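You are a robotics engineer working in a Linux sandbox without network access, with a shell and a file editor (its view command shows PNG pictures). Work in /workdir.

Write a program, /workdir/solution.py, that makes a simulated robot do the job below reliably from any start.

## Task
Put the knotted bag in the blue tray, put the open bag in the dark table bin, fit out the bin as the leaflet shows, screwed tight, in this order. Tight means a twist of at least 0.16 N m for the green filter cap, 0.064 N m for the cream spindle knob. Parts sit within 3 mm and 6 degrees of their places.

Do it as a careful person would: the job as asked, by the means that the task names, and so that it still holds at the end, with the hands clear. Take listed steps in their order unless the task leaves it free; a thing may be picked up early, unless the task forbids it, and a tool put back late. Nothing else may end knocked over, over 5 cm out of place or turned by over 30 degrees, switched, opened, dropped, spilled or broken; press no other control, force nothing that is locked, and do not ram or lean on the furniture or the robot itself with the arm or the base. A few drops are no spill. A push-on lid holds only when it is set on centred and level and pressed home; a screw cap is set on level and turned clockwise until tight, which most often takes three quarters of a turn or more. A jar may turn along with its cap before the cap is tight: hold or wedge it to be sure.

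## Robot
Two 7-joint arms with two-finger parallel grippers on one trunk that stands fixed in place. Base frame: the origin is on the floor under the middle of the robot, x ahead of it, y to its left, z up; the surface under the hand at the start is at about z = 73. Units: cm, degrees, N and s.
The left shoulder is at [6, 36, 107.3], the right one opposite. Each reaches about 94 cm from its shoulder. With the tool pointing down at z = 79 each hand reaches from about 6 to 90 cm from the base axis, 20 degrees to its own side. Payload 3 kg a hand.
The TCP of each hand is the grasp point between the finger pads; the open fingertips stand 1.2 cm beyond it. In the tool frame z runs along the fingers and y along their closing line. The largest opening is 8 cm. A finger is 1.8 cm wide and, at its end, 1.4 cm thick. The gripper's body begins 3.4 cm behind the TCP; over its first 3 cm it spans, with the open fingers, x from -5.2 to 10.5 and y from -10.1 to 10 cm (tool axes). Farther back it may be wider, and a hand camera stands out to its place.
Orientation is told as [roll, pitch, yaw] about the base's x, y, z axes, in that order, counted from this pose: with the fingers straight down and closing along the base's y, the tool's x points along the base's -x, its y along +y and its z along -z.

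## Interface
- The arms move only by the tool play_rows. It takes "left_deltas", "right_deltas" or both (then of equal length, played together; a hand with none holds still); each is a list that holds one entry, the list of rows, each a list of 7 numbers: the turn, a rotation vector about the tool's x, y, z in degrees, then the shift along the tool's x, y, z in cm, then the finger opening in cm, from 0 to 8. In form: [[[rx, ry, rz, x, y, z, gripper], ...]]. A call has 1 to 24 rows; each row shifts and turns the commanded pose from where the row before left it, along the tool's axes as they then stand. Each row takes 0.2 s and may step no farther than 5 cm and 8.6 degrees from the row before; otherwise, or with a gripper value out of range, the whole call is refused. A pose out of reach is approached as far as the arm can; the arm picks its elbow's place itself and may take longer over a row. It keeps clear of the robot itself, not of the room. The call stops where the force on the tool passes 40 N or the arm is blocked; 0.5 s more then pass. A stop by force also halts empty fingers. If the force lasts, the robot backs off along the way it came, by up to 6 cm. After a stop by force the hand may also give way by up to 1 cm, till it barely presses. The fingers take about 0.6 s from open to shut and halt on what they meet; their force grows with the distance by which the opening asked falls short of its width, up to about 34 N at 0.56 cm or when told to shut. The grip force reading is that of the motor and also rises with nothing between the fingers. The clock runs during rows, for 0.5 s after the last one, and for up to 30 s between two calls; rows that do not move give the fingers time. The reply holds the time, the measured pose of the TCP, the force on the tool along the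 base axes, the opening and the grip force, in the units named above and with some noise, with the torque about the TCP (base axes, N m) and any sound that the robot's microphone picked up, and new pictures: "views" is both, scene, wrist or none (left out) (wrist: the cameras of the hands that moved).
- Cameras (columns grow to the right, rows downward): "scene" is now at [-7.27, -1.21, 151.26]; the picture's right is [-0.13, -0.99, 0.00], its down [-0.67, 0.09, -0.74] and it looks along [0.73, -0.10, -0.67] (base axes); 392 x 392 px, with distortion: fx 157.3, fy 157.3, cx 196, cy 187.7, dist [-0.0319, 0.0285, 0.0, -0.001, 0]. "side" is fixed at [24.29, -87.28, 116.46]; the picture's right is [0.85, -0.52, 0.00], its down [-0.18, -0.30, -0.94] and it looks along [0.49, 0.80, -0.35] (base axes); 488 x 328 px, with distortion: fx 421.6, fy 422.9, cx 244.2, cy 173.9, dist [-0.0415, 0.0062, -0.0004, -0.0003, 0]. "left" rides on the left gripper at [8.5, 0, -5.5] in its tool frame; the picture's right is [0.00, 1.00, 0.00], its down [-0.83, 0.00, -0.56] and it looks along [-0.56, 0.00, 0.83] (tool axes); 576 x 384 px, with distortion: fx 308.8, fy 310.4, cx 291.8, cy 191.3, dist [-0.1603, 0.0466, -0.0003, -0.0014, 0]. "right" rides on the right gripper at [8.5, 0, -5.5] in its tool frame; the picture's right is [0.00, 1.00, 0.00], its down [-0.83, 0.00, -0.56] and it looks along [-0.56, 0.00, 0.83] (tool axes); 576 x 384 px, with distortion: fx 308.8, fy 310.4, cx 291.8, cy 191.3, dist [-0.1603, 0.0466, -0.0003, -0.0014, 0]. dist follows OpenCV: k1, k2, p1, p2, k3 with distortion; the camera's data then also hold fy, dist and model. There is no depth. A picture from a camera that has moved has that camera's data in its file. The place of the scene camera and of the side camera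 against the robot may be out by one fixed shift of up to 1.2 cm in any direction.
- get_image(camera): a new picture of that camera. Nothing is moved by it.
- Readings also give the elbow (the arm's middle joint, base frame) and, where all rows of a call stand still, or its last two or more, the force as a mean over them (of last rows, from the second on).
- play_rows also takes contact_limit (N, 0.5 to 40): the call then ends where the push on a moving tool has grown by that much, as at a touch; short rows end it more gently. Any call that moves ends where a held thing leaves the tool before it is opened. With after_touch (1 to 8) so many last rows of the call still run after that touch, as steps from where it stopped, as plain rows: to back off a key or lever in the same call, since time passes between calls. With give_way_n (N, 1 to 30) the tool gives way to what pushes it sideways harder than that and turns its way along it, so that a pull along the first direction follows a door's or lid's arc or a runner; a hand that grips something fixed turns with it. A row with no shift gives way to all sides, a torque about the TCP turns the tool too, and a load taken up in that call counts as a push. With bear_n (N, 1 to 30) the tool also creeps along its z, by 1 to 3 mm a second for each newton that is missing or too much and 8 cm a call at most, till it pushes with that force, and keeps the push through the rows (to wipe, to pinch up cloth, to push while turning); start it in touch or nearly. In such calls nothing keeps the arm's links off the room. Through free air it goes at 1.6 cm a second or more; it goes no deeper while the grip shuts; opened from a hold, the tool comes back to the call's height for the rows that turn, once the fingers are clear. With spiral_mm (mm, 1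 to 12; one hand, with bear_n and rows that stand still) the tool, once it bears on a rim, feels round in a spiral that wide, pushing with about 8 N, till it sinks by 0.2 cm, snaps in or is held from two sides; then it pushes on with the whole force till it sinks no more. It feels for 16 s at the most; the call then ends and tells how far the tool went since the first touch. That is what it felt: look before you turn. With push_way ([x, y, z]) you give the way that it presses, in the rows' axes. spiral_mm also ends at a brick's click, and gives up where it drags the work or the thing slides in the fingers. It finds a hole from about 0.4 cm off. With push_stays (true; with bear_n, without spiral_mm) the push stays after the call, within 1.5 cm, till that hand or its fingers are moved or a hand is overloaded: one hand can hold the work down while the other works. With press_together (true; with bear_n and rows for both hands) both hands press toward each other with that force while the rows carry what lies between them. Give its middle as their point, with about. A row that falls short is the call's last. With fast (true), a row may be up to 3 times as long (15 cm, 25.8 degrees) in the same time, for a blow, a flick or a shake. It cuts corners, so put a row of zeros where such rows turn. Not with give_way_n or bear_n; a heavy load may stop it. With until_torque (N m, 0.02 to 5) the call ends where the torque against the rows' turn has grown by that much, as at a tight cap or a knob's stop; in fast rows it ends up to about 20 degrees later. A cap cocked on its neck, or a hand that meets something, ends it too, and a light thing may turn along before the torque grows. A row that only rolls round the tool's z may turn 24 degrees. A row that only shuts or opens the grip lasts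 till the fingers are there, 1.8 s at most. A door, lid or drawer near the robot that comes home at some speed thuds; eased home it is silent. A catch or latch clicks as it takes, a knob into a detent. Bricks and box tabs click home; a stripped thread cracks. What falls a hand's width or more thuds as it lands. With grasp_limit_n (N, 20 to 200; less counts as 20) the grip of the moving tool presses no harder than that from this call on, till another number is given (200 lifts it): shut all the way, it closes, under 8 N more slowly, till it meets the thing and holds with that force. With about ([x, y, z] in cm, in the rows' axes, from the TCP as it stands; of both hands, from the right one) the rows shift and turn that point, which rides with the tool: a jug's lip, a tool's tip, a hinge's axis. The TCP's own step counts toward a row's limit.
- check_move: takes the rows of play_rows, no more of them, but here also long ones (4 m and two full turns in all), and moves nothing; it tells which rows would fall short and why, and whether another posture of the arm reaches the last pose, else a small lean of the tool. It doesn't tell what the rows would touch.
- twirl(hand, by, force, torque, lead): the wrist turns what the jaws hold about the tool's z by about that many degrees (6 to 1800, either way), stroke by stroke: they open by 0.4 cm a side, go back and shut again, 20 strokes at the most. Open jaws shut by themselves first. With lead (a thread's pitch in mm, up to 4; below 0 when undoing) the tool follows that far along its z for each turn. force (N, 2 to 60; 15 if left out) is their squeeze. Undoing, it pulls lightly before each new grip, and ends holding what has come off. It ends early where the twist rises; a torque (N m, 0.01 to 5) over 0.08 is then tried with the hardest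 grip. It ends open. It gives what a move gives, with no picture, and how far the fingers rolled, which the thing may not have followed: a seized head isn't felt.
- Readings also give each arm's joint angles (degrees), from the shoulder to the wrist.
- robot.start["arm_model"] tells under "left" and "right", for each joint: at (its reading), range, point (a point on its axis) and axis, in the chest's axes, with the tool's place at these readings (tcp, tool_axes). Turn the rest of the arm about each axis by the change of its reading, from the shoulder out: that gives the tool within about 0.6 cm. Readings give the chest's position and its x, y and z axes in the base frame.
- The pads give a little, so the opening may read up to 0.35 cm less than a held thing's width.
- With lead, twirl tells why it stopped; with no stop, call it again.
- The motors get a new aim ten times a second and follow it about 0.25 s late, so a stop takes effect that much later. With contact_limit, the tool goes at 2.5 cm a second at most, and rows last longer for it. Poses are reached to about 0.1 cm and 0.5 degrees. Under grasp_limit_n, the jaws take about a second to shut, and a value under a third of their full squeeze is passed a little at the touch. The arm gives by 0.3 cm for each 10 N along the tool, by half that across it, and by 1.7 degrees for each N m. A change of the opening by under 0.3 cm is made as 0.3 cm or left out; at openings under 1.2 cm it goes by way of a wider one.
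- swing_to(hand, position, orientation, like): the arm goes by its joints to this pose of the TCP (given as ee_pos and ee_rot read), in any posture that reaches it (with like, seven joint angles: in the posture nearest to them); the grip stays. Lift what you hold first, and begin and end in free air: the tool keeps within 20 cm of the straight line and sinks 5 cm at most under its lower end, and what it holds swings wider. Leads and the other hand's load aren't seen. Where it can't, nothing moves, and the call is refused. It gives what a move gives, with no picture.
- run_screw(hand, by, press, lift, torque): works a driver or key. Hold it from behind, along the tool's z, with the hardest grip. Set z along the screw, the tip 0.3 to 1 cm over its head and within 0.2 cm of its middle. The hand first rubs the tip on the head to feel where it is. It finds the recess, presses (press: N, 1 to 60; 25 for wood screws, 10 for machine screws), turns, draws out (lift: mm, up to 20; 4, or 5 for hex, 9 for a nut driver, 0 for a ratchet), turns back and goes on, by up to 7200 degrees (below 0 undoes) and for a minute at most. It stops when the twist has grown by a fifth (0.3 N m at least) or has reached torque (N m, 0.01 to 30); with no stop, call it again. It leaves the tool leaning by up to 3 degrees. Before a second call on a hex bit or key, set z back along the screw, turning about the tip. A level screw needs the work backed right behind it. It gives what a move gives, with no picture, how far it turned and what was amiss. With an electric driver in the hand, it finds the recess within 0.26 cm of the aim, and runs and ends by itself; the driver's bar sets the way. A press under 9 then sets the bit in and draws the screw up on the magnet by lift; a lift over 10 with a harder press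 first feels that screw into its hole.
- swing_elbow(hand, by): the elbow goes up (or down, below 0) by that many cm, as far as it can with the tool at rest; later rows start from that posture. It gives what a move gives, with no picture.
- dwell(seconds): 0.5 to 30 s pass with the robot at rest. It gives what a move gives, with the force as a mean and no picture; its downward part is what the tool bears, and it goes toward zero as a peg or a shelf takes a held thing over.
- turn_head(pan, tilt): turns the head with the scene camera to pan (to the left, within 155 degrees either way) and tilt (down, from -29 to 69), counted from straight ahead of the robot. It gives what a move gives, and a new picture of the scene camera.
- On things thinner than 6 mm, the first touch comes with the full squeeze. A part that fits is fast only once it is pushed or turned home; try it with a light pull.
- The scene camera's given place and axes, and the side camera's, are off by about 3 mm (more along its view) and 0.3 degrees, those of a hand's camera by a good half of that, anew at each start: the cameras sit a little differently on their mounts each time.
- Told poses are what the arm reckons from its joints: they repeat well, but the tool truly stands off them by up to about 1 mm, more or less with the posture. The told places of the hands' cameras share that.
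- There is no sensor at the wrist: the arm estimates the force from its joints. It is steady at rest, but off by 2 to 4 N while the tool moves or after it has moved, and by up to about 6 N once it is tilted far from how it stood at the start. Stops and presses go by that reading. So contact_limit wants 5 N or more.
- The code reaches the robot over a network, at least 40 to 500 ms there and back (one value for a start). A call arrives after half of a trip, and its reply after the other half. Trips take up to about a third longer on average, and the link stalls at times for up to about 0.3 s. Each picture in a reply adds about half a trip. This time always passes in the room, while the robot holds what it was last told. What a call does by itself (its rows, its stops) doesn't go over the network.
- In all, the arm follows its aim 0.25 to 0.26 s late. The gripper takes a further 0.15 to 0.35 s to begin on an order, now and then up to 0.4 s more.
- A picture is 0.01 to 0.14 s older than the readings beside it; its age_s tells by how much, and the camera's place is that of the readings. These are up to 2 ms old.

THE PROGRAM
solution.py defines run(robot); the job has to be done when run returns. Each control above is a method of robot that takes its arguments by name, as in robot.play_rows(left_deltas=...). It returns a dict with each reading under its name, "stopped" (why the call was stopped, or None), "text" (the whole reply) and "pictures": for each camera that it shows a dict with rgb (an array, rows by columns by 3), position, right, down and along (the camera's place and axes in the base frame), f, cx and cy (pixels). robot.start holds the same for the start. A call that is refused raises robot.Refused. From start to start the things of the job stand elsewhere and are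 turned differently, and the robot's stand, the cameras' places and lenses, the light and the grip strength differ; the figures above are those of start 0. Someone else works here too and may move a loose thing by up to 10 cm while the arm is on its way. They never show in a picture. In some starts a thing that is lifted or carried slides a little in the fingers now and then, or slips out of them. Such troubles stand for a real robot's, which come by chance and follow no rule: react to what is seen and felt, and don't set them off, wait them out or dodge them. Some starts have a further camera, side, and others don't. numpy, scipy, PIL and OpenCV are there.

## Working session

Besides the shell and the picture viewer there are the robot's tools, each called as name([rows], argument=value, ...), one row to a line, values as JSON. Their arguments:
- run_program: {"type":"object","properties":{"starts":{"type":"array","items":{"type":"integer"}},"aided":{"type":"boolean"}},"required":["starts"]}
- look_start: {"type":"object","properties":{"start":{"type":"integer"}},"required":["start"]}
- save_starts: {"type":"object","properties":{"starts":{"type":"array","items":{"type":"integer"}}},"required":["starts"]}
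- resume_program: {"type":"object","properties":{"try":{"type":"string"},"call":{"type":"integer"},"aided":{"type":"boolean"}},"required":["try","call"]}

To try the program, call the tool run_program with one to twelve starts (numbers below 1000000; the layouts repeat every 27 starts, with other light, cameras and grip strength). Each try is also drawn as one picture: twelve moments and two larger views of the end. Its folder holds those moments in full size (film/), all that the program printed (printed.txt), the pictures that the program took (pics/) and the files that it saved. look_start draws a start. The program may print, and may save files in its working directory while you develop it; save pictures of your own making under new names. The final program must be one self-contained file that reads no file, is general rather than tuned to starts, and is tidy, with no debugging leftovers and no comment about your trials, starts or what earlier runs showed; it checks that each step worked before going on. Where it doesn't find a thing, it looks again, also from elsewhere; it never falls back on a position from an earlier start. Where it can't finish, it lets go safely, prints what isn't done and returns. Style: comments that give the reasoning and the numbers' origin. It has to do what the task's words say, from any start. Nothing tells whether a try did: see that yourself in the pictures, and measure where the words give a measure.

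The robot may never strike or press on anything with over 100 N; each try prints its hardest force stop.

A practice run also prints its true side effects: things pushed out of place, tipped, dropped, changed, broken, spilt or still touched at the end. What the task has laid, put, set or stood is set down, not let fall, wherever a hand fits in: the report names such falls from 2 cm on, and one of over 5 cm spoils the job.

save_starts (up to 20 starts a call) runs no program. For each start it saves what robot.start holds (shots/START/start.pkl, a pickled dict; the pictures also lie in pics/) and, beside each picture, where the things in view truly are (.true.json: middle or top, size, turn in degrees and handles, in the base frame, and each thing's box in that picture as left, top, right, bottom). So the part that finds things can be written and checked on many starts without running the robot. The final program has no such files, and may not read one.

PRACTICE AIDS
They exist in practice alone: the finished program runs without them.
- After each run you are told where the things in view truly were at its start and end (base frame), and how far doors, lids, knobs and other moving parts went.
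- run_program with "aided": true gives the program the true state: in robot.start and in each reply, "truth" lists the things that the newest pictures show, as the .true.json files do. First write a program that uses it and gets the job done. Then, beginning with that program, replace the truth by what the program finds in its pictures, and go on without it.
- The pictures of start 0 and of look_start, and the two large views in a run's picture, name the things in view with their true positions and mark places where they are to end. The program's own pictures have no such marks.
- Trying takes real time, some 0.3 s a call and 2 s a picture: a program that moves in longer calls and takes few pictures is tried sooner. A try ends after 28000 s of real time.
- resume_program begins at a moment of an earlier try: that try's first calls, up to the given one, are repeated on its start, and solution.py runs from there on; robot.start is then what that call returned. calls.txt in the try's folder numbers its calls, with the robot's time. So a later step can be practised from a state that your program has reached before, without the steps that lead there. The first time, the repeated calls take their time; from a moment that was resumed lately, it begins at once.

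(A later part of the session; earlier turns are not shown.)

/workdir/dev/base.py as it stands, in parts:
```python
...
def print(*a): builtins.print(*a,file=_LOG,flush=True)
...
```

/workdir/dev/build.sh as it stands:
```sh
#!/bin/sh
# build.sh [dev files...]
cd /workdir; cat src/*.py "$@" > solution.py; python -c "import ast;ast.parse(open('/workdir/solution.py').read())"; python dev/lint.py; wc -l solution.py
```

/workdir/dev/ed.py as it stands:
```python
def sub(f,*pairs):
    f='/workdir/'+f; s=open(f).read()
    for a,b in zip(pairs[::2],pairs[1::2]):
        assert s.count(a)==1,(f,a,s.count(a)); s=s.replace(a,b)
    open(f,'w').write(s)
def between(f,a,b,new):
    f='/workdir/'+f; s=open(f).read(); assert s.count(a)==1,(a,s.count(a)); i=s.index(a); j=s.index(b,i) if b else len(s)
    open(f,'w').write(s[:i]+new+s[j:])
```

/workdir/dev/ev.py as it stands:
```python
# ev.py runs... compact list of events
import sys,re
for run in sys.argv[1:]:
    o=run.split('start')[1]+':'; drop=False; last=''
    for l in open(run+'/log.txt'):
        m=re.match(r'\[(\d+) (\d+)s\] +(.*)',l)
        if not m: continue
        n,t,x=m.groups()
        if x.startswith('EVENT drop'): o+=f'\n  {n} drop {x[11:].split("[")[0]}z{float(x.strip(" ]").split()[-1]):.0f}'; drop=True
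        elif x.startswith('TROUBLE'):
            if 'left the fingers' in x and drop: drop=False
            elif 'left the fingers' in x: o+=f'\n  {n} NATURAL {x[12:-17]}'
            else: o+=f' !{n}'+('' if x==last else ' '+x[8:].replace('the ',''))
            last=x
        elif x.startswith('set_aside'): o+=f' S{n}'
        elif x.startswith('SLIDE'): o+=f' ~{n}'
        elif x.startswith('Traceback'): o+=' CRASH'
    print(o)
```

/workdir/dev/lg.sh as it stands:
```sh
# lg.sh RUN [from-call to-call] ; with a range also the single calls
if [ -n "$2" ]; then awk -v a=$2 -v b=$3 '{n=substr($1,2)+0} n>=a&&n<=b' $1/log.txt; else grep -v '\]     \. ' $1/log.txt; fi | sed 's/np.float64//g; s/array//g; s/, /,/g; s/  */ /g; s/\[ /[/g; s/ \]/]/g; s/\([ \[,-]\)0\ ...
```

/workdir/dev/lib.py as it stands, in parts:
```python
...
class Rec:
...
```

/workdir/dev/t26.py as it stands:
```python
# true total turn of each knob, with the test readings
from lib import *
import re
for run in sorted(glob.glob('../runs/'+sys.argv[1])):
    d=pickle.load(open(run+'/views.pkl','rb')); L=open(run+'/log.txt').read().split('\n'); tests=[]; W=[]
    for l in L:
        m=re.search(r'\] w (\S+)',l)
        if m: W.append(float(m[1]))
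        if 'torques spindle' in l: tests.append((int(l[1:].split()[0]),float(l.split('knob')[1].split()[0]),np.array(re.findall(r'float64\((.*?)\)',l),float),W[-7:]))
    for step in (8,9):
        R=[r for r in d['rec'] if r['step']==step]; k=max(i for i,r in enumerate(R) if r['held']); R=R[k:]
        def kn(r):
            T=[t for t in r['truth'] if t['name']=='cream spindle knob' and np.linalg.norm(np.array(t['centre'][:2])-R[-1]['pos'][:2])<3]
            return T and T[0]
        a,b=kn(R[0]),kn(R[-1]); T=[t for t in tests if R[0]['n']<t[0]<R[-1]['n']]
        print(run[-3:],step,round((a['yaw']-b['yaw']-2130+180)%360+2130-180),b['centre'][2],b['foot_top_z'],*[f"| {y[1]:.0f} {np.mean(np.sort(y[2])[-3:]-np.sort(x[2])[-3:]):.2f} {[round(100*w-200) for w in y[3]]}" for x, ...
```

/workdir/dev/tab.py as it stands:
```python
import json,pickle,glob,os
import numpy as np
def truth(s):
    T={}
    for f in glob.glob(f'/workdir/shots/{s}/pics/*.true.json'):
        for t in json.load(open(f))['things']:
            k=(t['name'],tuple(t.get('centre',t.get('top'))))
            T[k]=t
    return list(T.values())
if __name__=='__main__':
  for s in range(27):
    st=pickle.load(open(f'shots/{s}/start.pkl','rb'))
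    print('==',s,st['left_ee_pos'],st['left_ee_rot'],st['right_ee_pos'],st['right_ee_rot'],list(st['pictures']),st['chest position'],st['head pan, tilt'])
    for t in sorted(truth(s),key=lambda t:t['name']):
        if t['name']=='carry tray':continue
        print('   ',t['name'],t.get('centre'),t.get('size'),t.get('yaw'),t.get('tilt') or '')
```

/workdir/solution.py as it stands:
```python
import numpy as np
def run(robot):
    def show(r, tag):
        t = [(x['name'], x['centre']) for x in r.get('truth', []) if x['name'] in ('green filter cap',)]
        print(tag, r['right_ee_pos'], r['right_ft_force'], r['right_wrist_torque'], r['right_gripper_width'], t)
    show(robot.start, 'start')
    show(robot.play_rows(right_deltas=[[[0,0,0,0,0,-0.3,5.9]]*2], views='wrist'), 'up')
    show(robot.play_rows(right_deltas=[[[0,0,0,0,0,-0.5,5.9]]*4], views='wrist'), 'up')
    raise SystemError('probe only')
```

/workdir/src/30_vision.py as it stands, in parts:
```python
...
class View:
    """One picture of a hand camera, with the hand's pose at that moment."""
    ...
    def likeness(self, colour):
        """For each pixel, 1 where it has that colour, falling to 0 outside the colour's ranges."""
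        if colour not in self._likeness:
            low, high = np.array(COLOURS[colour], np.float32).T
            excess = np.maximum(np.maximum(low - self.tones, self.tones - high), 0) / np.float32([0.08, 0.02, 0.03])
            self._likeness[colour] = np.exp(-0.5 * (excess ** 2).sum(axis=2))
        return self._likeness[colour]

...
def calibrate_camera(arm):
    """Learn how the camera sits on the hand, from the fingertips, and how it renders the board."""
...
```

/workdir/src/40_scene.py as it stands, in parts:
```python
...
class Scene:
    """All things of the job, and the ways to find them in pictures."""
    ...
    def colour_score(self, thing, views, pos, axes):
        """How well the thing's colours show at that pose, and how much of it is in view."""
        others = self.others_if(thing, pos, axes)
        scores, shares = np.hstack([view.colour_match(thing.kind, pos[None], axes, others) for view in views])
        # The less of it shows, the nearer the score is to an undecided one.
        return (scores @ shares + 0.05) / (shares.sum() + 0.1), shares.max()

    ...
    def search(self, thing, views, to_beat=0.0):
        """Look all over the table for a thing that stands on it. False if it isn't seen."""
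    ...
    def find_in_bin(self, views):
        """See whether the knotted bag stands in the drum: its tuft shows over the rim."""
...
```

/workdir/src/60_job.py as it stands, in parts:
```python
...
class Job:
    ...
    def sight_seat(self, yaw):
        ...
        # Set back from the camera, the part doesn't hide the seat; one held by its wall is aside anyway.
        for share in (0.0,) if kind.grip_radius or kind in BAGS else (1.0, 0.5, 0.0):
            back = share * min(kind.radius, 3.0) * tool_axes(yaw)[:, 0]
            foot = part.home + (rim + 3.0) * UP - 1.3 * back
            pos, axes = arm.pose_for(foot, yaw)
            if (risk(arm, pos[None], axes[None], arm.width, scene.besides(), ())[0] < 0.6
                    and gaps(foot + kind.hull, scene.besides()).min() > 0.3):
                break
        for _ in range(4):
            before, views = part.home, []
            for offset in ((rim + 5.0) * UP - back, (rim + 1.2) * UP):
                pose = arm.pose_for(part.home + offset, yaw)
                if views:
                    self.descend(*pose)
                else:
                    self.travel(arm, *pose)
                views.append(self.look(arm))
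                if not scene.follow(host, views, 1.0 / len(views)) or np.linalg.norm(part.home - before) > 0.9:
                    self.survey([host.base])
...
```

View /workdir/v/a1.png

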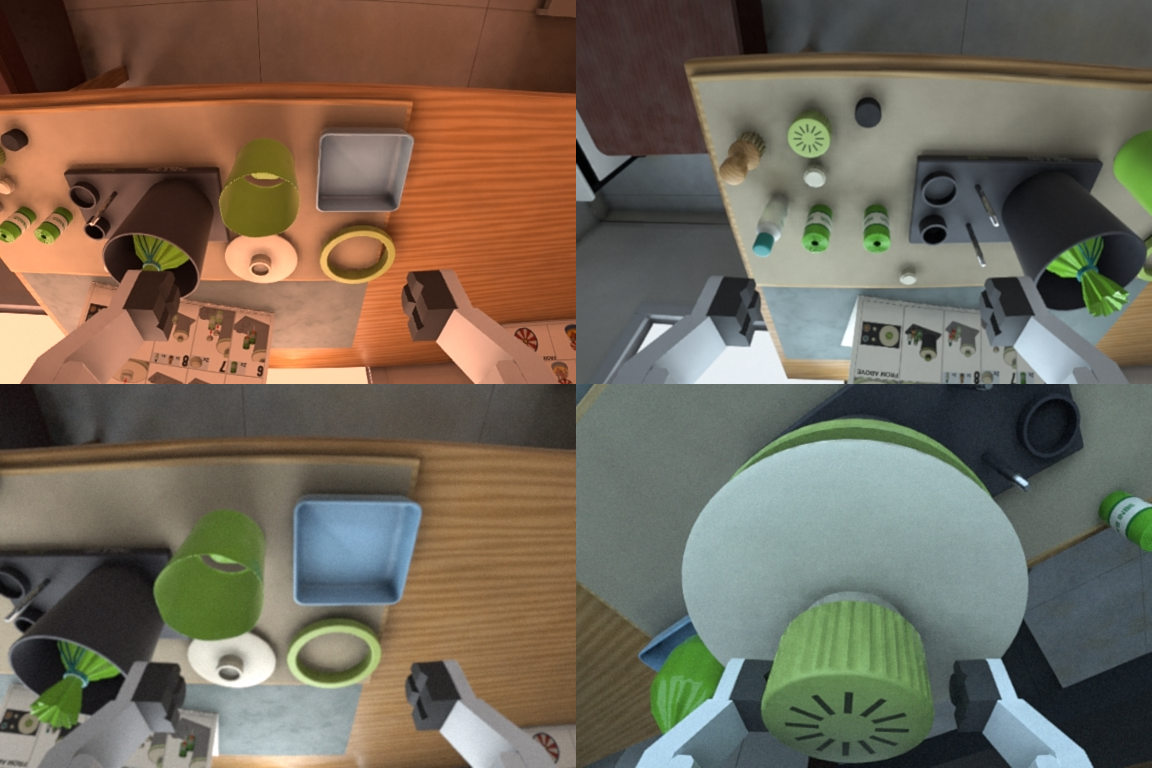

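```bash
cd /workdir && python -c "
import cv2,numpy as np
a=cv2.imread('shots/187/pics/000_left.png')[:,:,::-1]
print(a[245:275:6,235:250:6].reshape(-1,3).tolist()); print(a[330:345:7,10:30:7].reshape(-1,3).tolist()); print(np.bincount(a[...,0].ravel())[235:])"
cat > dev/stuck.py <<'EOF'
import numpy as np
def run(robot):
    S = {'r': robot.start}
    def play(rows, tag='', **k):
        r = S['r'] = robot.play_rows(right_deltas=[[list(map(float, x)) for x in rows]], **k)
        if tag: print(' ', tag, r['right_ee_pos'][2], r['right_ft_force'], r['right_wrist_torque'], r['right_gripper_width'], (r['stopped'] or '')[:20])
        return r
    def goto_z(z, w=5.9):
        play([[0,0,0,0,0,(S['r']['right_ee_pos'][2] - z) / 2, w]] * 2)
    def free(tag):
        play([[0,0,0,0,0,-0.4,5.9]] * 3); goto_z(94.4)
        r = play([[0,0,0,0,0,0,5.9]], views='wrist')
        c = [x['centre'] for x in r['truth'] if x['name'] == 'green filter cap'][0]
        print(tag, r['right_ee_pos'], c)
        if c[2] < 93.3: raise SystemExit('freed by ' + tag)
        goto_z(93.7)
    Z = [0,0,0,0,0,0,5.9]
    def rock(i, a, n):
        row = lambda v: [v if k == i else 0 for k in range(6)] + [5.9]
        play([Z] * 3 + [row(a / 3)] * 3, 'a', bear_n=n); play([row(-a / 3)] * 6, 'b', bear_n=n); play([row(a / 3)] * 3, bear_n=n)
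    ways = {
        'rock y': lambda: rock(1, 5, 10),
        'rock x': lambda: rock(0, 5, 10),
        'rock z': lambda: rock(2, -8, 10),
        'slide x': lambda: rock(3, 0.3, 12),
        'push': lambda: play([Z] * 10, 'p', bear_n=30),
    }
    for name in ORDER:
        ways[name](); free(name)
    raise SystemExit('still stuck')
EOF
(cat dev/stuck.py; echo "ORDER=['rock y','rock x','slide x','rock z','push']") > solution.py
```

```text
[[255, 182, 136], [255, 186, 140], [255, 183, 137], [255, 191, 143], [254, 189, 142], [254, 178, 133], [255, 195, 147], [253, 192, 144], [254, 177, 133], [255, 196, 146], [255, 195, 145], [254, 176, 133], [255, 202, 149], [254, 195, 145], [252, 185, 138]]
[[254, 226, 180], [255, 226, 179], [255, 226, 180], [255, 227, 181], [255, 226, 180], [255, 227, 180], [255, 227, 180], [255, 227, 181], [255, 225, 179]]
[ 188  195  203  191  185  210  169  172  174  167  158  190  207  182
  184  221  238  321  533 2138 7740]
```

resume_program(try="025_start178", call=145, aided=true)

```text
start 178: the program crashed; ended at 338 s after 32 calls; force stops 0; side effects: bin vent is still touched; picture: runs/028_start178/film.png
truly, at the start (base frame, cm): knotted bag middle [73.1, 3.5, 83.8], turned -90.0 degrees; carry tray top [65.6, 32.2, 74.3], turned -90.0 degrees; open bag middle [65.6, 18.0, 78.6]; green rim ring middle [84.2, 38.1, 75.0], turned -99.0 degrees; cream bin lid middle [85.1, 16.3, 75.7], turned -90.0 degrees; charcoal filter middle [57.2, -9.6, 75.0], turned 128.0 degrees; small bag roll middle [57.5, -17.3, 77.0], turned 74.0 degrees; small bag roll middle [75.6, -28.0, 77.0], turned -90.0 degrees; round wooden brush middle [64.6, -36.0, 77.7], turned -90.0 degrees; small scent bottle middle [74.0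, -33.6, 78.8], turned -32.0 degrees; green filter cap middle [80.3, -39.8, 75.2], turned -6.0 degrees; cream spindle knob middle [86.4, -14.7, 74.8], turned -121.0 degrees; cream spindle knob middle [68.6, -28.0, 74.8], turned -90.0 degrees; blue tray middle [65.6, 32.2, 75.6], turned -90.0 degrees; dark table bin middle [73.1, -2.0, 81.2], turned -90.0 degrees; beige work board middle [74.1, -1.5, 73.4], turned -90.0 degrees
truly, at the end (base frame, cm): knotted bag middle [65.6, 32.3, 82.6], turned -90.0 degrees; carry tray top [65.7, 32.2, 74.3], turned -90.0 degrees; green rim ring middle [73.5, 3.7, 88.8], turned -113.0 degrees; cream bin lid middle [73.6, 3.7, 91.0], turned -111.0 degrees; small bag roll middle [57.5, -17.3, 77.0], turned 74.0 degrees; small bag roll middle [75.6, -28.0, 77.0], turned -90.0 degrees; round wooden brush middle [64.6, -36.0, 77.7], turned -90.0 degrees; green filter cap middle [73.6, 3.7, 93.2], turned 142.0 degrees; cream spindle knob middle [86.4, -14.7, 74.8], turned -121.0 degrees; dark table bin middle [73.3, -1.9, 81.2], turned -90.0 degrees; beige work board middle [74.1, -1.5, 73.4], turned -90.0 degrees; blue tray middle [65.7, 32.2, 75.6], turned -90.0 degrees; leaflet middle [110.5, -6.2, 86.3], turned -100.0 degrees
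  a 93.62 [-6.0, -1.2, 9.6] [0.39, -0.34, -0.19] 5.78 
  b 93.75 [-5.5, -1.6, 10.8] [0.21, -0.74, 0.01] 5.78 
rock y [73.13, 3.33, 94.35] [73.5, 3.6, 93.8]
  a 93.41 [-3.4, -0.6, 6.3] [0.18, -0.03, 0.08] 5.83 
  b 93.97 [-7.2, -2.8, 14.6] [0.82, -0.52, -0.19] 5.74 
rock x [73.12, 3.38, 94.42] [73.5, 3.7, 93.9]
  a 93.67 [-8.7, -2.1, 11.8] [0.4, -0.4, 0.11] 5.76 
  b 93.63 [-1.2, -4.1, 11.8] [0.4, -0.48, -0.04] 5.81 
slide x [73.13, 3.34, 94.44] [73.6, 3.7, 93.9]
  a 93.63 [-4.8, -3.8, 10.7] [0.48, -0.32, -0.2] 5.76 
  b 93.64 [-4.8, 0.1, 8.8] [0.3, -0.44, 0.11] 5.83 
rock z [73.13, 3.37, 94.45] [73.6, 3.7, 93.9]
  p 93.56 [-10.1, -5.8, 29.6] [0.74, -0.81, 0.08] 5.66 
push [73.19, 3.4, 93.67] [73.6, 3.7, 93.2]
freed by push
```

```bash
cd /workdir && cat > /tmp/e.py <<'EOF'
exec(open('/workdir/dev/ed.py').read())
sub('dev/stuck.py', """        play([[0,0,0,0,0,(S['r']['right_ee_pos'][2] - z) / 2, w]] * 2)
""", """        for _ in range(4):
            if abs(S['r']['right_ee_pos'][2] - z) > .1: play([[0,0,0,0,0,(S['r']['right_ee_pos'][2] - z) / 2, w]] * 2)
""", """        'push':""", """        'hard z': lambda: rock(2, -15, 30),
        'hard y': lambda: rock(1, 8, 28),
        'hard x': lambda: rock(0, 8, 28),
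        'open': lambda: (play([Z] * 8, bear_n=30), play([[0,0,0,0,0,0,7.0]] * 8, 'o'), play([Z] * 3)),
        'buzz': lambda: (play([Z] * 5, bear_n=20), play([[0,0,20,0,0,0,5.9], [0,0,-20,0,0,0,5.9]] * 8, 'z')),
        'push':""")
EOF
python /tmp/e.py; (cat dev/stuck.py; echo "ORDER=['hard z','open','hard y','hard x','buzz']") > solution.py; awk '{n=substr($1,2)+0} n>=175&&n<=243' runs/025_start178/log.txt | grep "\. r \|make_out" | sed 's/np.float64//g; s/array//g; s/, /,/g; s/  */ /g; s/ T .*w / w /; s/make_out filter cap.*ERR/ERR/' | cut -c1-130
```

```text
[176 344s] . r 4 [ 75.67 -34.83 105.39] [-0.1 8.1 0.2] F [-1.7 0.1 -0.3] w 7.97
[178 346s] . r 1 [ 75.67 -34.73 105.38] [-0.1 8.1 0.2] F [-2. -0.3 -0.4] w 7.97 views=wrist
[179 354s] . r 6 [ 64.03 -17.87 101.82] [ 0. 5. -0.4] F [-0.9 -1.5 -0.4] w 7.97
[182 357s] . r 1 [ 64.03 -17.85 101.78] [ 0.1 5.1 -0.3] F [-1.2 -0.1 -0.7] w 7.97 views=wrist
[183 362s] . r 8 [ 59.45 -43.84 105.15] [-0.1 9.9 0.3] F [-0.7 1.6 -0.2] w 7.97
[186 366s] . r 1 [ 59.45 -43.85 105.12] [-0.2 9.9 0.2] F [-1.8 -0.3 -1. ] w 7.97 views=wrist
[186 366s] make_out scent bottle 8 ((-0.48),([68.92,18.94,75.27]),([0.25,0.97,0.04])) ((-0.48),([68.76,18.96,75.35]),([0.27,0.96,0
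[188 376s] . r 8 [ 77.54 -33.9 91.33] [ 0. 10. -4.9] F [-2. 0.3 -1.5] w 7.97
[189 377s] . r 1 [ 77.45 -33.87 91.27] [ 0.1 9.9 -5.2] F [-1.3 0.2 -0.7] w 7.97 views=wrist
[190 380s] . r 10 [ 74.65 -36.93 91.24] [ 0.2 10. -80.2] F [-0.5 1. -0.4] w 7.97
[191 381s] . r 1 [ 74.66 -36.97 91.25] [ 0.2 10. -80. ] F [-0.6 0.8 -0.7] w 7.97 views=wrist
[191 381s] make_out scent bottle 2 [ 74.01 -33.6 78.84] 0.1s []
[192 384s] . r 13 [ 45.01 -47.05 105.1 ] [0.2 0.1 0.2] F [-0.3 0. -1.9] w 7.97
[196 393s] make_out scent bottle 2 [70.16 23.67 75.48] 0.1s []
[196 393s] make_out brush 8 ((-0.01),([54.36,42.86,74.58]),([1. ,0. ,0.04])) ((-0.03),([54.37,42.87,74.3 ]),([1. ,0. ,0.06])) 22.5
[198 422s] . r 9 [ 68.44 -36.51 88.04] [-0.4 10.3 -5.2] F [-1.7 0.5 0.5] w 7.97
[199 422s] . r 1 [ 68.47 -36.49 87.99] [-0.3 10.1 -5.2] F [-1. 0. -2.3] w 7.97 views=wrist
[200 425s] . r 11 [ 65.33 -39.82 88.13] [ 0.2 10.1 -80. ] F [-0.9 0.3 -1.2] w 7.97
[201 426s] . r 1 [ 65.32 -39.83 88.11] [ 0.1 10.1 -79.8] F [-0.8 0.1 -1.3] w 7.97 views=wrist
[201 426s] make_out brush 2 [ 64.61 -36.02 77.76] 0.2s []
[202 430s] . r 13 [ 45. -46.95 105.02] [ 0.1 -0.2 -0.2] F [-0.2 -1.1 -0.8] w 7.97
[206 439s] make_out brush 2 [58.22 42.86 74.75] ((-0.12),([62.01,41. ,74.61]),([-0.99, 0.03, 0.1 ])) ((-0.19),([56.08,46.7 ,72.39]
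[210 452s] make_out brush 2 [65.44 40.55 75.8 ] ((0.02),([68.5 ,38.62,74.28]),([ 0.02, 1. ,-0.02])) ((-0.2),([68.19,38.23,75.04]),
[214 461s] make_out brush 2 [69.54 40.29 76.74] ((0.04),([62.9 ,36.73,75.87]),([-0., 1.,-0.])) ((0.0),([62.92,36.73,75.89]),([-0.,
[218 470s] make_out brush 2 [73.95 40.03 76.95] ((-0.04),([67.15,36.84,75.31]),([0.02,1. ,0.02])) ((-0.13),([69.67,40.23,73.33]),(
[218 470s] make_out bag roll 8 ((-0.33),([67.77, 4.01,91.55]),([ 0.99,-0.04,-0.14])) ((-0.44),([71.13, 8.08,90.23]),([-0.02, 0.01,
[220 490s] . r 12 [ 75.2 -28.1 88.73] [-0.3 -9.6 -5. ] F [-1.1 0.7 -0.5] w 7.97
[221 491s] . r 1 [ 75.15 -27.97 88.61] [-0.3 -9.6 -5. ] F [0.1 0.2 0.5] w 7.97 views=wrist
[222 494s] . r 11 [ 75.51 -27.74 88.82] [ 0.4 -10. -80.4] F [-0.6 -0.9 0.5] w 7.97
[223 495s] . r 1 [ 75.52 -27.7 88.78] [ 0.4 -10. -80.1] F [-0.7 -0.9 0.6] w 7.97 views=wrist
[223 495s] make_out bag roll 2 [ 75.6 -28.04 77. ] ((0.51),([ 75.59,-28. , 73.92]),([0.,0.,1.])) ((0.5),([ 75.59,-28.01, 73.92]),(
[223 495s] ERR [46.1 11.2 23.76] yaw -8.0 tilt 0
[224 515s] . r 14 [ 73.6 3.6 104.21] [ -0.3 -9.7 -19.6] F [-1. -0.9 -0.4] w 7.97
[225 516s] . r 1 [ 73.6 3.61 104.22] [ -0.1 -9.7 -19.7] F [-0.9 -0.7 -0.4] w 7.97 views=wrist
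[226 519s] . r 11 [ 73.35 4.12 104.26] [ -0.3 -10. 55. ] F [ 0.1 -0.4 0.5] w 7.97
[227 520s] . r 1 [ 73.35 4.11 104.27] [ -0.2 -10. 54.7] F [ 0.1 -0.1 0.6] w 7.97 views=wrist
[227 520s] ERR [24.13 60.48 27.63] yaw -8.0 tilt 0
[228 526s] . r 23 [ 86.81 -39.85 82.79] [ -0.2 10. 160.1] F [-0.2 0.5 1.1] w 7.97
[229 527s] . r 1 [ 86.79 -39.86 82.74] [ -0.2 9.9 160.1] F [-0.5 0.1 1.7] w 7.97 views=wrist
[230 532s] . r 23 [ 86.32 -42.34 93.83] [ -0.1 -10.1 9.7] F [-1.5 -0.1 -0.9] w 7.97
[231 533s] . r 1 [ 86.31 -42.33 93.73] [ -0.1 -10. 9.9] F [-0.8 -0.2 -0.5] w 7.97 views=wrist
[231 533s] make_out filter cap 2 [ 90.8 -41.48 75.2 ] 0.1s []
[232 537s] . r 16 [ 77.04 1.33 102.12] [ -0.2 -10. 9.9] F [ 0. -1.6 -0.3] w 7.97
[233 538s] . r 1 [ 77.03 1.34 102.12] [ -0.1 -10. 9.9] F [-0.4 -1.4 -1.1] w 7.97 views=wrist
[234 543s] . r 21 [73.16 3.86 99.14] [ -0.1 9.8 145.4] F [-0.2 -0.7 0.4] w 7.97
[235 544s] . r 1 [73.14 3.82 99.17] [ -0.1 9.7 145.1] F [-0.5 -1. 0.8] w 7.97 views=wrist
[235 544s] ERR [26.83 57.92 39.26] yaw -8.0 tilt 0
[236 546s] . r 2 [67.62 0.36 99.15] [ -0.2 10.3 145.1] F [-1. -0.1 1.1] w 7.97
[237 547s] . r 1 [67.66 0.34 99.14] [ 0.1 10.2 145.2] F [-0.9 -0.7 0.2] w 7.97 views=wrist
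[238 550s] . r 13 [ 71.46 -1.77 102.18] [ 0.3 -10.1 69.7] F [-1.6 1.2 -0.6] w 7.97
[239 551s] . r 1 [ 71.46 -1.77 102.19] [ 0.3 -10. 69.9] F [-1.7 1.1 -0.4] w 7.97 views=wrist
[239 551s] ERR [26.75 55.14 42.48] yaw -8.0 tilt 0
[240 559s] . r 22 [ 80.36 -57.25 83.1 ] [-0.5 10. 99.7] F [0.1 0. 1.2] w 7.97
[241 560s] . r 1 [ 80.33 -57.26 83.1 ] [-0.4 10. 99.7] F [ 0.5 -0.3 0.7] w 7.97 views=wrist
[242 563s] . r 13 [ 81.33 -61.48 85.98] [ 0.1 -10.1 25. ] F [-0.4 0.2 0.3] w 7.97
[243 564s] . r 1 [ 81.3 -61.5 85.94] [ 0.1 -10. 25.2] F [-0.6 0.3 0.5] w 7.97 views=wrist
[243 564s] make_out filter cap 2 [ 81.01 -61.62 75.4 ] 0.1s []
```

resume_program(try="025_start178", call=145, aided=true)

```text
start 178: the program crashed; ended at 329 s after 25 calls; force stops 0; side effects: none; picture: runs/029_start178/film.png
truly, at the start (base frame, cm): knotted bag middle [73.1, 3.5, 83.8], turned -90.0 degrees; carry tray top [65.6, 32.2, 74.3], turned -90.0 degrees; open bag middle [65.6, 18.0, 78.6]; green rim ring middle [84.2, 38.1, 75.0], turned -99.0 degrees; cream bin lid middle [85.1, 16.3, 75.7], turned -90.0 degrees; charcoal filter middle [57.2, -9.6, 75.0], turned 128.0 degrees; small bag roll middle [57.5, -17.3, 77.0], turned 74.0 degrees; small bag roll middle [75.6, -28.0, 77.0], turned -90.0 degrees; round wooden brush middle [64.6, -36.0, 77.7], turned -90.0 degrees; small scent bottle middle [74.0, -33.6, 78.8], turned -32.0 degrees; green filter cap middle [80.3, -39.8, 75.2], turned -6.0 degrees; cream spindle knob middle [86.4, -14.7, 74.8], turned -121.0 degrees; cream spindle knob middle [68.6, -28.0, 74.8], turned -90.0 degrees; blue tray middle [65.6, 32.2, 75.6], turned -90.0 degrees; dark table bin middle [73.1, -2.0, 81.2], turned -90.0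 degrees; beige work board middle [74.1, -1.5, 73.4], turned -90.0 degrees
truly, at the end (base frame, cm): knotted bag middle [65.6, 32.3, 82.6], turned -90.0 degrees; carry tray top [65.7, 32.2, 74.3], turned -90.0 degrees; green rim ring middle [73.6, 3.6, 88.8], turned -113.0 degrees; cream bin lid middle [73.5, 3.6, 91.0], turned -117.0 degrees; small bag roll middle [57.5, -17.3, 77.0], turned 74.0 degrees; small bag roll middle [75.6, -28.0, 77.0], turned -90.0 degrees; round wooden brush middle [64.6, -36.0, 77.7], turned -90.0 degrees; green filter cap middle [73.5, 3.6, 93.2], turned 143.0 degrees; cream spindle knob middle [86.4, -14.7, 74.8], turned -121.0 degrees; dark table bin middle [73.3, -1.8, 81.2], turned -90.0 degrees; beige work board middle [74.1, -1.5, 73.4], turned -90.0 degrees; blue tray middle [65.7, 32.2, 75.6], turned -90.0 degrees; leaflet middle [110.5, -6.2, 86.3], turned -100.0 degrees
  a 93.57 [-11.8, -7.3, 29.9] [0.86, -0.59, -0.19] 5.64 
  b 93.59 [-11.5, -1.9, 28.3] [0.47, -0.97, 0.74] 5.66 
hard z [73.14, 3.35, 94.44] [73.6, 3.7, 93.9]
  o 93.62 [-13.3, -10.0, 30.0] [0.68, -0.79, 0.1] 6.67 
open [73.09, 3.33, 94.47] [73.5, 3.6, 94.0]
  a 91.84 [-2.3, 0.8, 6.7] [-0.08, -0.04, 0.01] 5.83 
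  b 91.84 [1.7, 1.8, 27.5] [-0.9, 0.09, 0.3] 5.83 
hard y [73.19, 3.23, 94.35] [73.5, 3.6, 93.2]
freed by hard y
```

```bash
cd /workdir && sh dev/build.sh >/dev/null; python dev/ev.py runs/025_* 2>&1 | cut -c1-210 | grep -v "not to be seen" | head -70; cd dev; python t26.py '025_*' 2>&1 | tail -14 | cut -c1-150; cd ..; grep -c leant runs/025*/log.txt | tr '\n' ' '
```

```text
162:
167: ~115
  115 NATURAL filter cap
168:
170:
171: ~57 !65 rim ring does not show in its place ~231 ~274
173:
174:
177: ~117
181: ~50 ~52 ~54 !54 left hand does not get to its place S54 ~56
183:
Traceback (most recent call last):
  File "/workdir/dev/t26.py", line 5, in <module>
    d=pickle.load(open(run+'/views.pkl','rb')); L=open(run+'/log.txt').read().split('\n'); tests=[]; W=[]
                  ~~~~^^^^^^^^^^^^^^^^^^^^^^^
FileNotFoundError: [Errno 2] No such file or directory: '../runs/025_start162/views.pkl'
runs/025_start162/log.txt:0 runs/025_start167/log.txt:0 runs/025_start168/log.txt:0 runs/025_start170/log.txt:0 runs/025_start171/log.txt:0 runs/025_start173/log.txt:0 runs/025_start174/log.txt:0 runs/025_start177/log.txt:0 runs/025_start178/log.txt:0 runs/025_start181/log.txt:0 runs/025_start183/log.txt:0 runs/025_start187/log.txt:0 
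```

```bash
cd /workdir && n=$(grep "TROUBLE" runs/025_start171/log.txt | head -1 | sed 's/\[\([0-9]*\).*/\1/'); W=190 sh dev/lg.sh runs/025_start171 $((n-16)) $n | grep -v "views=wrist"; (cat dev/stuck.py; echo "ORDER=['hard y','hard y','hard x','open','hard y']") > solution.py
```

```text
[49 114s] . l 1 [81.22 36.31 75.37] [.5 -12.4 -95.1] F [.9 .1 .4] T [-.05,.1,.15] w 1.24 grasp_l=200
[49 114s] sight_seat
[50 120s] . l 24 [71.7 -1.04 95.08] [.2 -5.4 -94.9] F [.1 -.4 -.8] T [.13,-.04,.01] w 1.24
[51 121s] held rim ring d [-.01 -. -.02] tilt .0 TRUE d [-.19 -.01 .16] 1
[51 121s] fit bin 1 merit .15 edges .54 [78.07 -1.57 73.93] d [-.04 -.03 .] ERR [-.03 -.07 .03] tilt 0
[52 124s] . l 8 [71.92 -.98 91.39] [.2 -5.4 -94.9] F [.7 -.9 .4] T [.14,.1,.18] w 1.24 contact=8.0
[53 125s] held rim ring d [-.01 -. .03] tilt .0 TRUE d [-.23 . .09] 0
[53 125s] fit bin 2 merit .11 edges .52 [78.08 -1.56 73.89] d [.01 .01 -.04] ERR [-.02 -.06 -.01] tilt 0
[54 126s] . l 1 [71.86 -.92 90.5] [-.2 -5. -95.2] F [1. -.7 -.2] T [.05,-.05,.07] w 1.24
[55 127s] . l 1 [71.86 -.96 90.51] [-.3 -5. -95.2] F [1.2 -.7 -.3] T [.08,-.01,.02] w 1.24
[56 130s] . l 8 [71.96 -.98 89.77] [.1 -5.3 -95.1] F [.3 .4 1.9] T [.08,-.03,.14] w 1.22 contact=6.0 TOUCH
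[57 131s] SLIDE rim ring [.01 -.07 -.24] pitch -5.5 tilt 5 at [78.1 -1.8 89.3] Fz 1.3
[57 131s] . l 8 [71.98 -1.01 89.68] [.4 -5.5 -95.] F [. .5 1.3] T [.02,-.03,.09] w 1.23 contact=12.0 TOUCH
[58 133s] . l 2 [71.88 -1. 90.42] [-.2 -5.4 -95.] F [.1 .1 -.4] T [-.05,-.07,.01] w 1.22
[59 134s] . l 1 [71.98 -.97 90.52] [.3 -5. -95.] F [.2 -.2 .] T [-.01,-.06,.07] w 1.22
[60 136s] . l 8 [72.03 -.96 89.62] [.4 -4.9 -95.] F [.1 -.7 1.4] T [.03,-.13,.02] w 1.22 contact=6.0 TOUCH
[61 138s] . l 7 [72.03 -.97 89.6] [.5 -5. -94.9] F [-.6 -.6 1.9] T [-.15,-.21,-.07] w 1.23 contact=12.0 TOUCH
[61 138s] inserted rim ring off [.17 .01 .28] feels 4
[61 138s] leave 
[62 139s] . l 1 [72.03 -.97 89.6] [. -5. -94.9] F [.1 -1.4 1.3] T [-.01,-.15,-.06] w 2.23 grasp_l=200
[63 141s] . l 4 [71.98 -.92 93.55] [-.1 -5. -94.9] F [.8 -.6 -.2] T [.0,-.06,-.05] w 2.23
[64 142s] . l 2 [71.98 -.98 97.58] [.4 -5.1 -94.9] F [1.1 -.4 -.1] T [.0,-.08,.0] w 8.0
[65 143s] fit rim ring 1 merit -.24 edges .27 [78.14 -1.75 87.75] d [.07 -.2 .06] ERR [-.06 -.05 -.35] tilt 4
[65 143s] fit bin 1 merit .48 edges .85 [78.11 -1.55 73.89] d [.03 . -.] ERR [.01 -.05 -.01] tilt 0
[65 143s] fit rim ring 1 merit -.10 edges .32 [78.24 -1.82 87.67] d [.14 -.27 -.02] ERR [.04 -.12 -.43] tilt 4
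[65 143s] TROUBLE the rim ring does not show in its place
[65 143s] recover rim ring
[65 143s] leave 
```

resume_program(try="025_start178", call=145, aided=true)

```text
start 178: the program crashed; ended at 306 s after 7 calls; force stops 1, the hardest at 46 N; side effects: none; picture: runs/030_start178/film.png
truly, at the start (base frame, cm): knotted bag middle [73.1, 3.5, 83.8], turned -90.0 degrees; carry tray top [65.6, 32.2, 74.3], turned -90.0 degrees; open bag middle [65.6, 18.0, 78.6]; green rim ring middle [84.2, 38.1, 75.0], turned -99.0 degrees; cream bin lid middle [85.1, 16.3, 75.7], turned -90.0 degrees; charcoal filter middle [57.2, -9.6, 75.0], turned 128.0 degrees; small bag roll middle [57.5, -17.3, 77.0], turned 74.0 degrees; small bag roll middle [75.6, -28.0, 77.0], turned -90.0 degrees; round wooden brush middle [64.6, -36.0, 77.7], turned -90.0 degrees; small scent bottle middle [74.0, -33.6, 78.8], turned -32.0 degrees; green filter cap middle [80.3, -39.8, 75.2], turned -6.0 degrees; cream spindle knob middle [86.4, -14.7, 74.8], turned -121.0 degrees; cream spindle knob middle [68.6, -28.0, 74.8], turned -90.0 degrees; blue tray middle [65.6, 32.2, 75.6], turned -90.0 degrees; dark table bin middle [73.1, -2.0, 81.2], turned -90.0 degrees; beige work board middle [74.1, -1.5, 73.4], turned -90.0 degrees
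truly, at the end (base frame, cm): knotted bag middle [65.6, 32.3, 82.6], turned -90.0 degrees; carry tray top [65.6, 32.2, 74.3], turned -90.0 degrees; green rim ring middle [73.4, 3.6, 88.8], turned -113.0 degrees; cream bin lid middle [73.4, 3.6, 91.0], turned -106.0 degrees; small bag roll middle [57.5, -17.3, 77.0], turned 74.0 degrees; small bag roll middle [75.6, -28.0, 77.0], turned -90.0 degrees; round wooden brush middle [64.6, -36.0, 77.7], turned -90.0 degrees; green filter cap middle [73.4, 3.6, 93.1], turned 142.0 degrees; cream spindle knob middle [86.4, -14.7, 74.8], turned -121.0 degrees; dark table bin middle [73.2, -2.0, 81.2], turned -90.0 degrees; beige work board middle [74.1, -1.5, 73.4], turned -90.0 degrees; blue tray middle [65.6, 32.2, 75.6], turned -90.0 degrees; leaflet middle [110.5, -6.2, 86.3], turned -100.0 degrees
  a 91.87 [-0.9, -0.4, 2.5] [-0.1, -0.01, 0.05] 5.88 stopped in row 6 (ri
  b 91.88 [1.1, -0.2, 27.5] [-0.86, 0.31, 0.24] 5.88 
hard y [73.08, 3.26, 94.45] [73.4, 3.6, 93.1]
freed by hard y
```

```bash
cd /workdir && cp -r src /tmp/src_before && cat > /tmp/e.py <<'EOF'
exec(open('/workdir/dev/ed.py').read())
sub('src/30_vision.py', """            excess = np.maximum(np.maximum(low - self.tones, self.tones - high), 0) / np.float32([0.08, 0.02, 0.03])
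""", """            # Where a channel is clipped, the ratios with it are only bounds.
            red, green, blue = np.moveaxis(self.image < 248, 2, 0)
            under = (low - self.tones) * np.dstack([red | green | blue, green, green])
            over = (self.tones - high) * np.dstack([red | green | blue, red, blue])
            excess = np.maximum(np.maximum(under, over), 0) / np.float32([0.08, 0.02, 0.03])
""")
EOF
python /tmp/e.py; ls dev; sed -n 1,40p dev/t24.py; cat dev/truthmap.py
```

```text
base.py
build.sh
cam.py
ch.sh
cheat.py
cm.py
drop.py
drop_t.py
e1.py
e2.py
e3.py
e4.py
e5.py
ed.py
ev.py
fit.py
fs.py
hook.py
lay.py
lg.sh
lib.py
lint.py
mont.py
ov.py
ov2.py
pv.py
r1.py
r2.py
r3.py
rdrop.py
ref.py
s1.py
scen.py
sd.py
short.py
src_022
stuck.py
sw.py
t1.py
t10.py
t11.py
t12.py
t13.py
t14.py
t15.py
t16.py
t17.py
t18.py
t19.py
t2.py
t20.py
t21.py
t22.py
t23.py
t24.py
t25.py
t26.py
t27.py
t28.py
t29.py
t3.py
t30.py
t31.py
t4.py
t5.py
t6.py
t7.py
t8.py
t9.py
tab.py
tab.txt
tq.py
truthmap.py
tt.py
tw.py
x1.py
zv.py
# new fit_load on recorded held views, chained as in the job, against the truth
from lib import *
from multiprocessing import Pool
NAMES={'rim ring':'green rim ring','lid':'cream bin lid','filter':'charcoal filter','bag roll':'small bag roll','brush':'round wooden brush','scent bottle':'small scent bottle','filter cap':'green filter cap','spindle knob':'cream spindle knob'}
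def one(run):
    R=Rec(run); out=[]; prior=None
    for r in R.rec:
        if not r['held'] or r['held'][0] not in NAMES: prior=None; continue
        first=prior is None
        prior=prior or r['held']; r=dict(r,held=prior); _,a,sc,p,v=R.get(r); v.in_hand=[]
        m0=a.load.middle; a.held_pos,a.held_axis=fit_load(a,v); m=a.load.middle
        tilt=np.degrees(np.arccos(np.clip(a.held_axis@prior[2],-1,1)))
        prior=(prior[0],a.held_pos,a.held_axis)
        T=[t for t in r['truth'] if t['name']==NAMES[p.name] and 'centre' in t and np.linalg.norm(t['centre']-m)<3]
        out.append((run,r['n'],p.name,m-m0,tilt,(m-T[0]['centre']) if T else None,(m0-T[0]['centre']) if T else None,T and T[0].get('tilt'),first))
    return out
if __name__=='__main__':
    O=sum(Pool(2).map(one,[d.split('/')[-1] for d in sorted(glob.glob('../runs/'+sys.argv[1]+'_*'))]),[])
    for name in sorted({o[2] for o in O}):
        Q=[o for o in O if o[2]==name]; E=np.array([o[5] for o in Q if o[5] is not None]).reshape(-1,3);E0=np.array([o[6] for o in Q if o[5] is not None and o[8]]).reshape(-1,3)
        print(name,len(Q),len(E),*(('xy',np.percentile(np.hypot(*E[:,:2].T),[50,90,100]),'z',np.percentile(E[:,2],[0,50,100]),'before',np.percentile(np.hypot(*E0[:,:2].T),[50,90,100])) if len(E0) else ()))
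        for o in Q:
            if o[4]>1 or np.abs(o[3]).max()>.3 or o[5] is not None and np.abs(o[5]-[0,0,np.median(E[:,2])]).max()>.3: print('   ',o[0],o[1],o[3],round(o[4]),'err',o[5],'tilt',o[7])
KINDMAP={'knotted bag':KNOTTED_BAG,'open bag':OPEN_BAG,'green rim ring':RING,'cream bin lid':LID,'charcoal filter':FILTER,'small bag roll':ROLL,'round wooden brush':BRUSH,'small scent bottle':BOTTLE,'green filter cap':CAP,'cream spindle knob':KNOB,'blue tray':TRAY,'dark table bin':BIN}
def true_things(T):
    out=[]
    for t in T:
        k=KINDMAP.get(t['name'])
        if k is None or 'centre' not in t: continue
        th=Thing(k); c=np.array(t['centre'],float); th.raw=t
        th.pos=np.array([c[0],c[1],t['foot_top_z'][0] if 'foot_top_z' in t else t['top_z']-10.9])
        if k.slab:
            th.axes=turn(UP,t['yaw']+90); th.pos=th.pos-th.axes@[*k.slab[4],0]
        out.append(th)
    return out
```

```bash
cd /workdir/dev && cat > t32.py <<'EOF'
# survey and close fits under simulated colour casts / exposures
from lib import *
from multiprocessing import Pool
G={'none':(1,1,1),'warm':(1.45,.9,.67),'cold':(.7,1.03,1.4),'bright':(1.4,1.4,1.4),'dim':(.5,.5,.5)}
def cast(pic,g): return dict(pic,rgb=np.clip(np.rint(pic['rgb']*np.array(G[g])),0,255).astype(np.uint8))
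def one(a):
    run,g=a; R=Rec(run); hue={}; views=[]; bad=[]; M=collections.defaultdict(list)
    for r in R.rec[:2]:
        arm=Arm(R.R,r['side']); arm.pos,arm.axes,arm.width=r['pos'],r['axes'],r['width']; arm.look=lambda:View(cast(r['pic'],g),arm)
        calibrate_camera(arm); hue[r['side']]=arm.board_hue
    get=lambda r:R.get(dict(r,pic=cast(r['pic'],g),hue=hue[r['side']]))
    views=[get(r)[4] for r in R.rec[2:6]]; sc=Scene(); ref=R.rec[6]['scene']
    for t in sc.things:
        ok=(t is sc.knotted_bag and sc.bin.pos is not None and sc.find_in_bin(views)) or sc.search(t,views)
        if not ok: bad.append(t.name+' missed')
        elif min([np.linalg.norm(t.pos-p) for n,p,*_ in ref if n==t.name and p is not None] or [0])>.8: bad.append(t.name+' WRONG')
    for r,nx in zip(R.rec[6:],R.rec[7:]):
        _,arm,sc,p,v=get(r)
        if p is None: continue
        t=p.host if arm.held else p
        if t.pos is None or t.kind is KNOTTED_BAG and t.rests_on is sc.bin: continue
        s,share=sc.colour_score(t,[v],t.pos,t.axes)
        if share>.3: M[t.name].append(s)
    return bad,M
if __name__=='__main__':
    runs=[f.split('/')[2] for f in sorted(glob.glob('../runs/022_*/views.pkl'))]+['019_start8']
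    for g in sys.argv[1:]:
        O=Pool(2).map(one,[(r,g) for r in runs]); print(g,[(r[-7:],b) for r,(b,_) in zip(runs,O) if b])
        print('   ',{n:'%.2f/%.2f'%tuple(np.percentile(sum((m[n] for _,m in O),[]),[15,50])) for n in sorted({n for _,m in O for n in m})},flush=True)
EOF
timeout 570 python t32.py none warm cold bright dim
```

```text
none [('start17', ['tray WRONG'])]
    {'bag roll': '0.73/0.91', 'bin': '0.44/0.73', 'brush': '0.81/0.81', 'filter': '0.47/0.72', 'knotted bag': '0.70/0.74', 'lid': '0.70/0.73', 'open bag': '0.81/0.87', 'rim ring': '0.76/0.80', 'scent bottle': '0.77/0.85', 'spindle knob': '0.77/0.83', 'tray': '0.42/0.80'}
warm [('start17', ['tray WRONG'])]
    {'bag roll': '0.73/0.90', 'bin': '0.44/0.72', 'brush': '0.79/0.82', 'filter': '0.34/0.62', 'knotted bag': '0.70/0.73', 'lid': '0.69/0.74', 'open bag': '0.83/0.88', 'rim ring': '0.72/0.85', 'scent bottle': '0.79/0.85', 'spindle knob': '0.82/0.85', 'tray': '0.43/0.83'}
cold [('start17', ['tray WRONG'])]
    {'bag roll': '0.73/0.90', 'bin': '0.33/0.62', 'brush': '0.79/0.81', 'filter': '0.30/0.41', 'knotted bag': '0.70/0.73', 'lid': '0.69/0.70', 'open bag': '0.77/0.84', 'rim ring': '0.68/0.75', 'scent bottle': '0.76/0.84', 'spindle knob': '0.75/0.81', 'tray': '0.43/0.80'}
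bright [('start17', ['tray WRONG']), ('start18', ['scent bottle WRONG', 'spindle knob missed']), ('_start4', ['scent bottle missed'])]
    {'bag roll': '0.74/0.89', 'bin': '0.44/0.70', 'brush': '0.80/0.82', 'filter': '0.46/0.72', 'knotted bag': '0.71/0.72', 'lid': '0.70/0.72', 'open bag': '0.76/0.84', 'rim ring': '0.76/0.81', 'scent bottle': '0.71/0.77', 'spindle knob': '0.76/0.83', 'tray': '0.42/0.80'}
dim [('start17', ['tray WRONG'])]
    {'bag roll': '0.70/0.88', 'bin': '0.44/0.73', 'brush': '0.80/0.82', 'filter': '0.47/0.74', 'knotted bag': '0.69/0.73', 'lid': '0.70/0.71', 'open bag': '0.77/0.86', 'rim ring': '0.76/0.81', 'scent bottle': '0.77/0.84', 'spindle knob': '0.80/0.84', 'tray': '0.43/0.81'}
```

save_starts(starts=[220,221,222,223,224,225,226,227,228,229,230,231,232,233,234,235,236,237,238,239])

```text
shots/220: start.pkl, pics/000_scene.true.json, pics/000_right.true.json, pics/000_left.true.json, pics/000_side.true.json
shots/221: start.pkl, pics/000_scene.true.json, pics/000_right.true.json, pics/000_left.true.json, pics/000_side.true.json
shots/222: start.pkl, pics/000_scene.true.json, pics/000_right.true.json, pics/000_left.true.json, pics/000_side.true.json
shots/223: start.pkl, pics/000_scene.true.json, pics/000_right.true.json, pics/000_left.true.json, pics/000_side.true.json
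shots/224: start.pkl, pics/000_scene.true.json, pics/000_right.true.json, pics/000_left.true.json, pics/000_side.true.json
shots/225: start.pkl, pics/000_scene.true.json, pics/000_right.true.json, pics/000_left.true.json, pics/000_side.true.json
shots/226: start.pkl, pics/000_scene.true.json, pics/000_right.true.json, pics/000_left.true.json, pics/000_side.true.json
shots/227: start.pkl, pics/000_scene.true.json, pics/000_right.true.json, pics/000_left.true.json, pics/000_side.true.json
shots/228: start.pkl, pics/000_scene.true.json, pics/000_right.true.json, pics/000_left.true.json, pics/000_side.true.json
shots/229: start.pkl, pics/000_scene.true.json, pics/000_right.true.json, pics/000_left.true.json, pics/000_side.true.json
shots/230: start.pkl, pics/000_scene.true.json, pics/000_right.true.json, pics/000_left.true.json, pics/000_side.true.json
shots/231: start.pkl, pics/000_scene.true.json, pics/000_right.true.json, pics/000_left.true.json, pics/000_side.true.json
shots/232: start.pkl, pics/000_scene.true.json, pics/000_right.true.json, pics/000_left.true.json, pics/000_side.true.json
shots/233: start.pkl, pics/000_scene.true.json, pics/000_right.true.json, pics/000_left.true.json, pics/000_side.true.json
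shots/234: start.pkl, pics/000_scene.true.json, pics/000_right.true.json, pics/000_left.true.json, pics/000_side.true.json
shots/235: start.pkl, pics/000_scene.true.json, pics/000_right.true.json, pics/000_left.true.json, pics/000_side.true.json
shots/236: start.pkl, pics/000_scene.true.json, pics/000_right.true.json, pics/000_left.true.json, pics/000_side.true.json
shots/237: start.pkl, pics/000_scene.true.json, pics/000_right.true.json, pics/000_left.true.json, pics/000_side.true.json
shots/238: start.pkl, pics/000_scene.true.json, pics/000_right.true.json, pics/000_left.true.json, pics/000_side.true.json
shots/239: start.pkl, pics/000_scene.true.json, pics/000_right.true.json, pics/000_left.true.json, pics/000_side.true.json
```

save_starts(starts=[240,241,242,243,244,245,246,247,248,249,250,251,252,253,254,255,256,257,258,259])

```text
shots/240: start.pkl, pics/000_scene.true.json, pics/000_right.true.json, pics/000_left.true.json, pics/000_side.true.json
shots/241: start.pkl, pics/000_scene.true.json, pics/000_right.true.json, pics/000_left.true.json, pics/000_side.true.json
shots/242: start.pkl, pics/000_scene.true.json, pics/000_right.true.json, pics/000_left.true.json, pics/000_side.true.json
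shots/243: start.pkl, pics/000_scene.true.json, pics/000_right.true.json, pics/000_left.true.json, pics/000_side.true.json
shots/244: start.pkl, pics/000_scene.true.json, pics/000_right.true.json, pics/000_left.true.json, pics/000_side.true.json
shots/245: start.pkl, pics/000_scene.true.json, pics/000_right.true.json, pics/000_left.true.json, pics/000_side.true.json
shots/246: start.pkl, pics/000_scene.true.json, pics/000_right.true.json, pics/000_left.true.json, pics/000_side.true.json
shots/247: start.pkl, pics/000_scene.true.json, pics/000_right.true.json, pics/000_left.true.json, pics/000_side.true.json
shots/248: start.pkl, pics/000_scene.true.json, pics/000_right.true.json, pics/000_left.true.json, pics/000_side.true.json
shots/249: start.pkl, pics/000_scene.true.json, pics/000_right.true.json, pics/000_left.true.json, pics/000_side.true.json
shots/250: start.pkl, pics/000_scene.true.json, pics/000_right.true.json, pics/000_left.true.json, pics/000_side.true.json
shots/251: start.pkl, pics/000_scene.true.json, pics/000_right.true.json, pics/000_left.true.json, pics/000_side.true.json
shots/252: start.pkl, pics/000_scene.true.json, pics/000_right.true.json, pics/000_left.true.json, pics/000_side.true.json
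shots/253: start.pkl, pics/000_scene.true.json, pics/000_right.true.json, pics/000_left.true.json, pics/000_side.true.json
shots/254: start.pkl, pics/000_scene.true.json, pics/000_right.true.json, pics/000_left.true.json, pics/000_side.true.json
shots/255: start.pkl, pics/000_scene.true.json, pics/000_right.true.json, pics/000_left.true.json, pics/000_side.true.json
shots/256: start.pkl, pics/000_scene.true.json, pics/000_right.true.json, pics/000_left.true.json, pics/000_side.true.json
shots/257: start.pkl, pics/000_scene.true.json, pics/000_right.true.json, pics/000_left.true.json, pics/000_side.true.json
shots/258: start.pkl, pics/000_scene.true.json, pics/000_right.true.json, pics/000_left.true.json, pics/000_side.true.json
shots/259: start.pkl, pics/000_scene.true.json, pics/000_right.true.json, pics/000_left.true.json, pics/000_side.true.json
```

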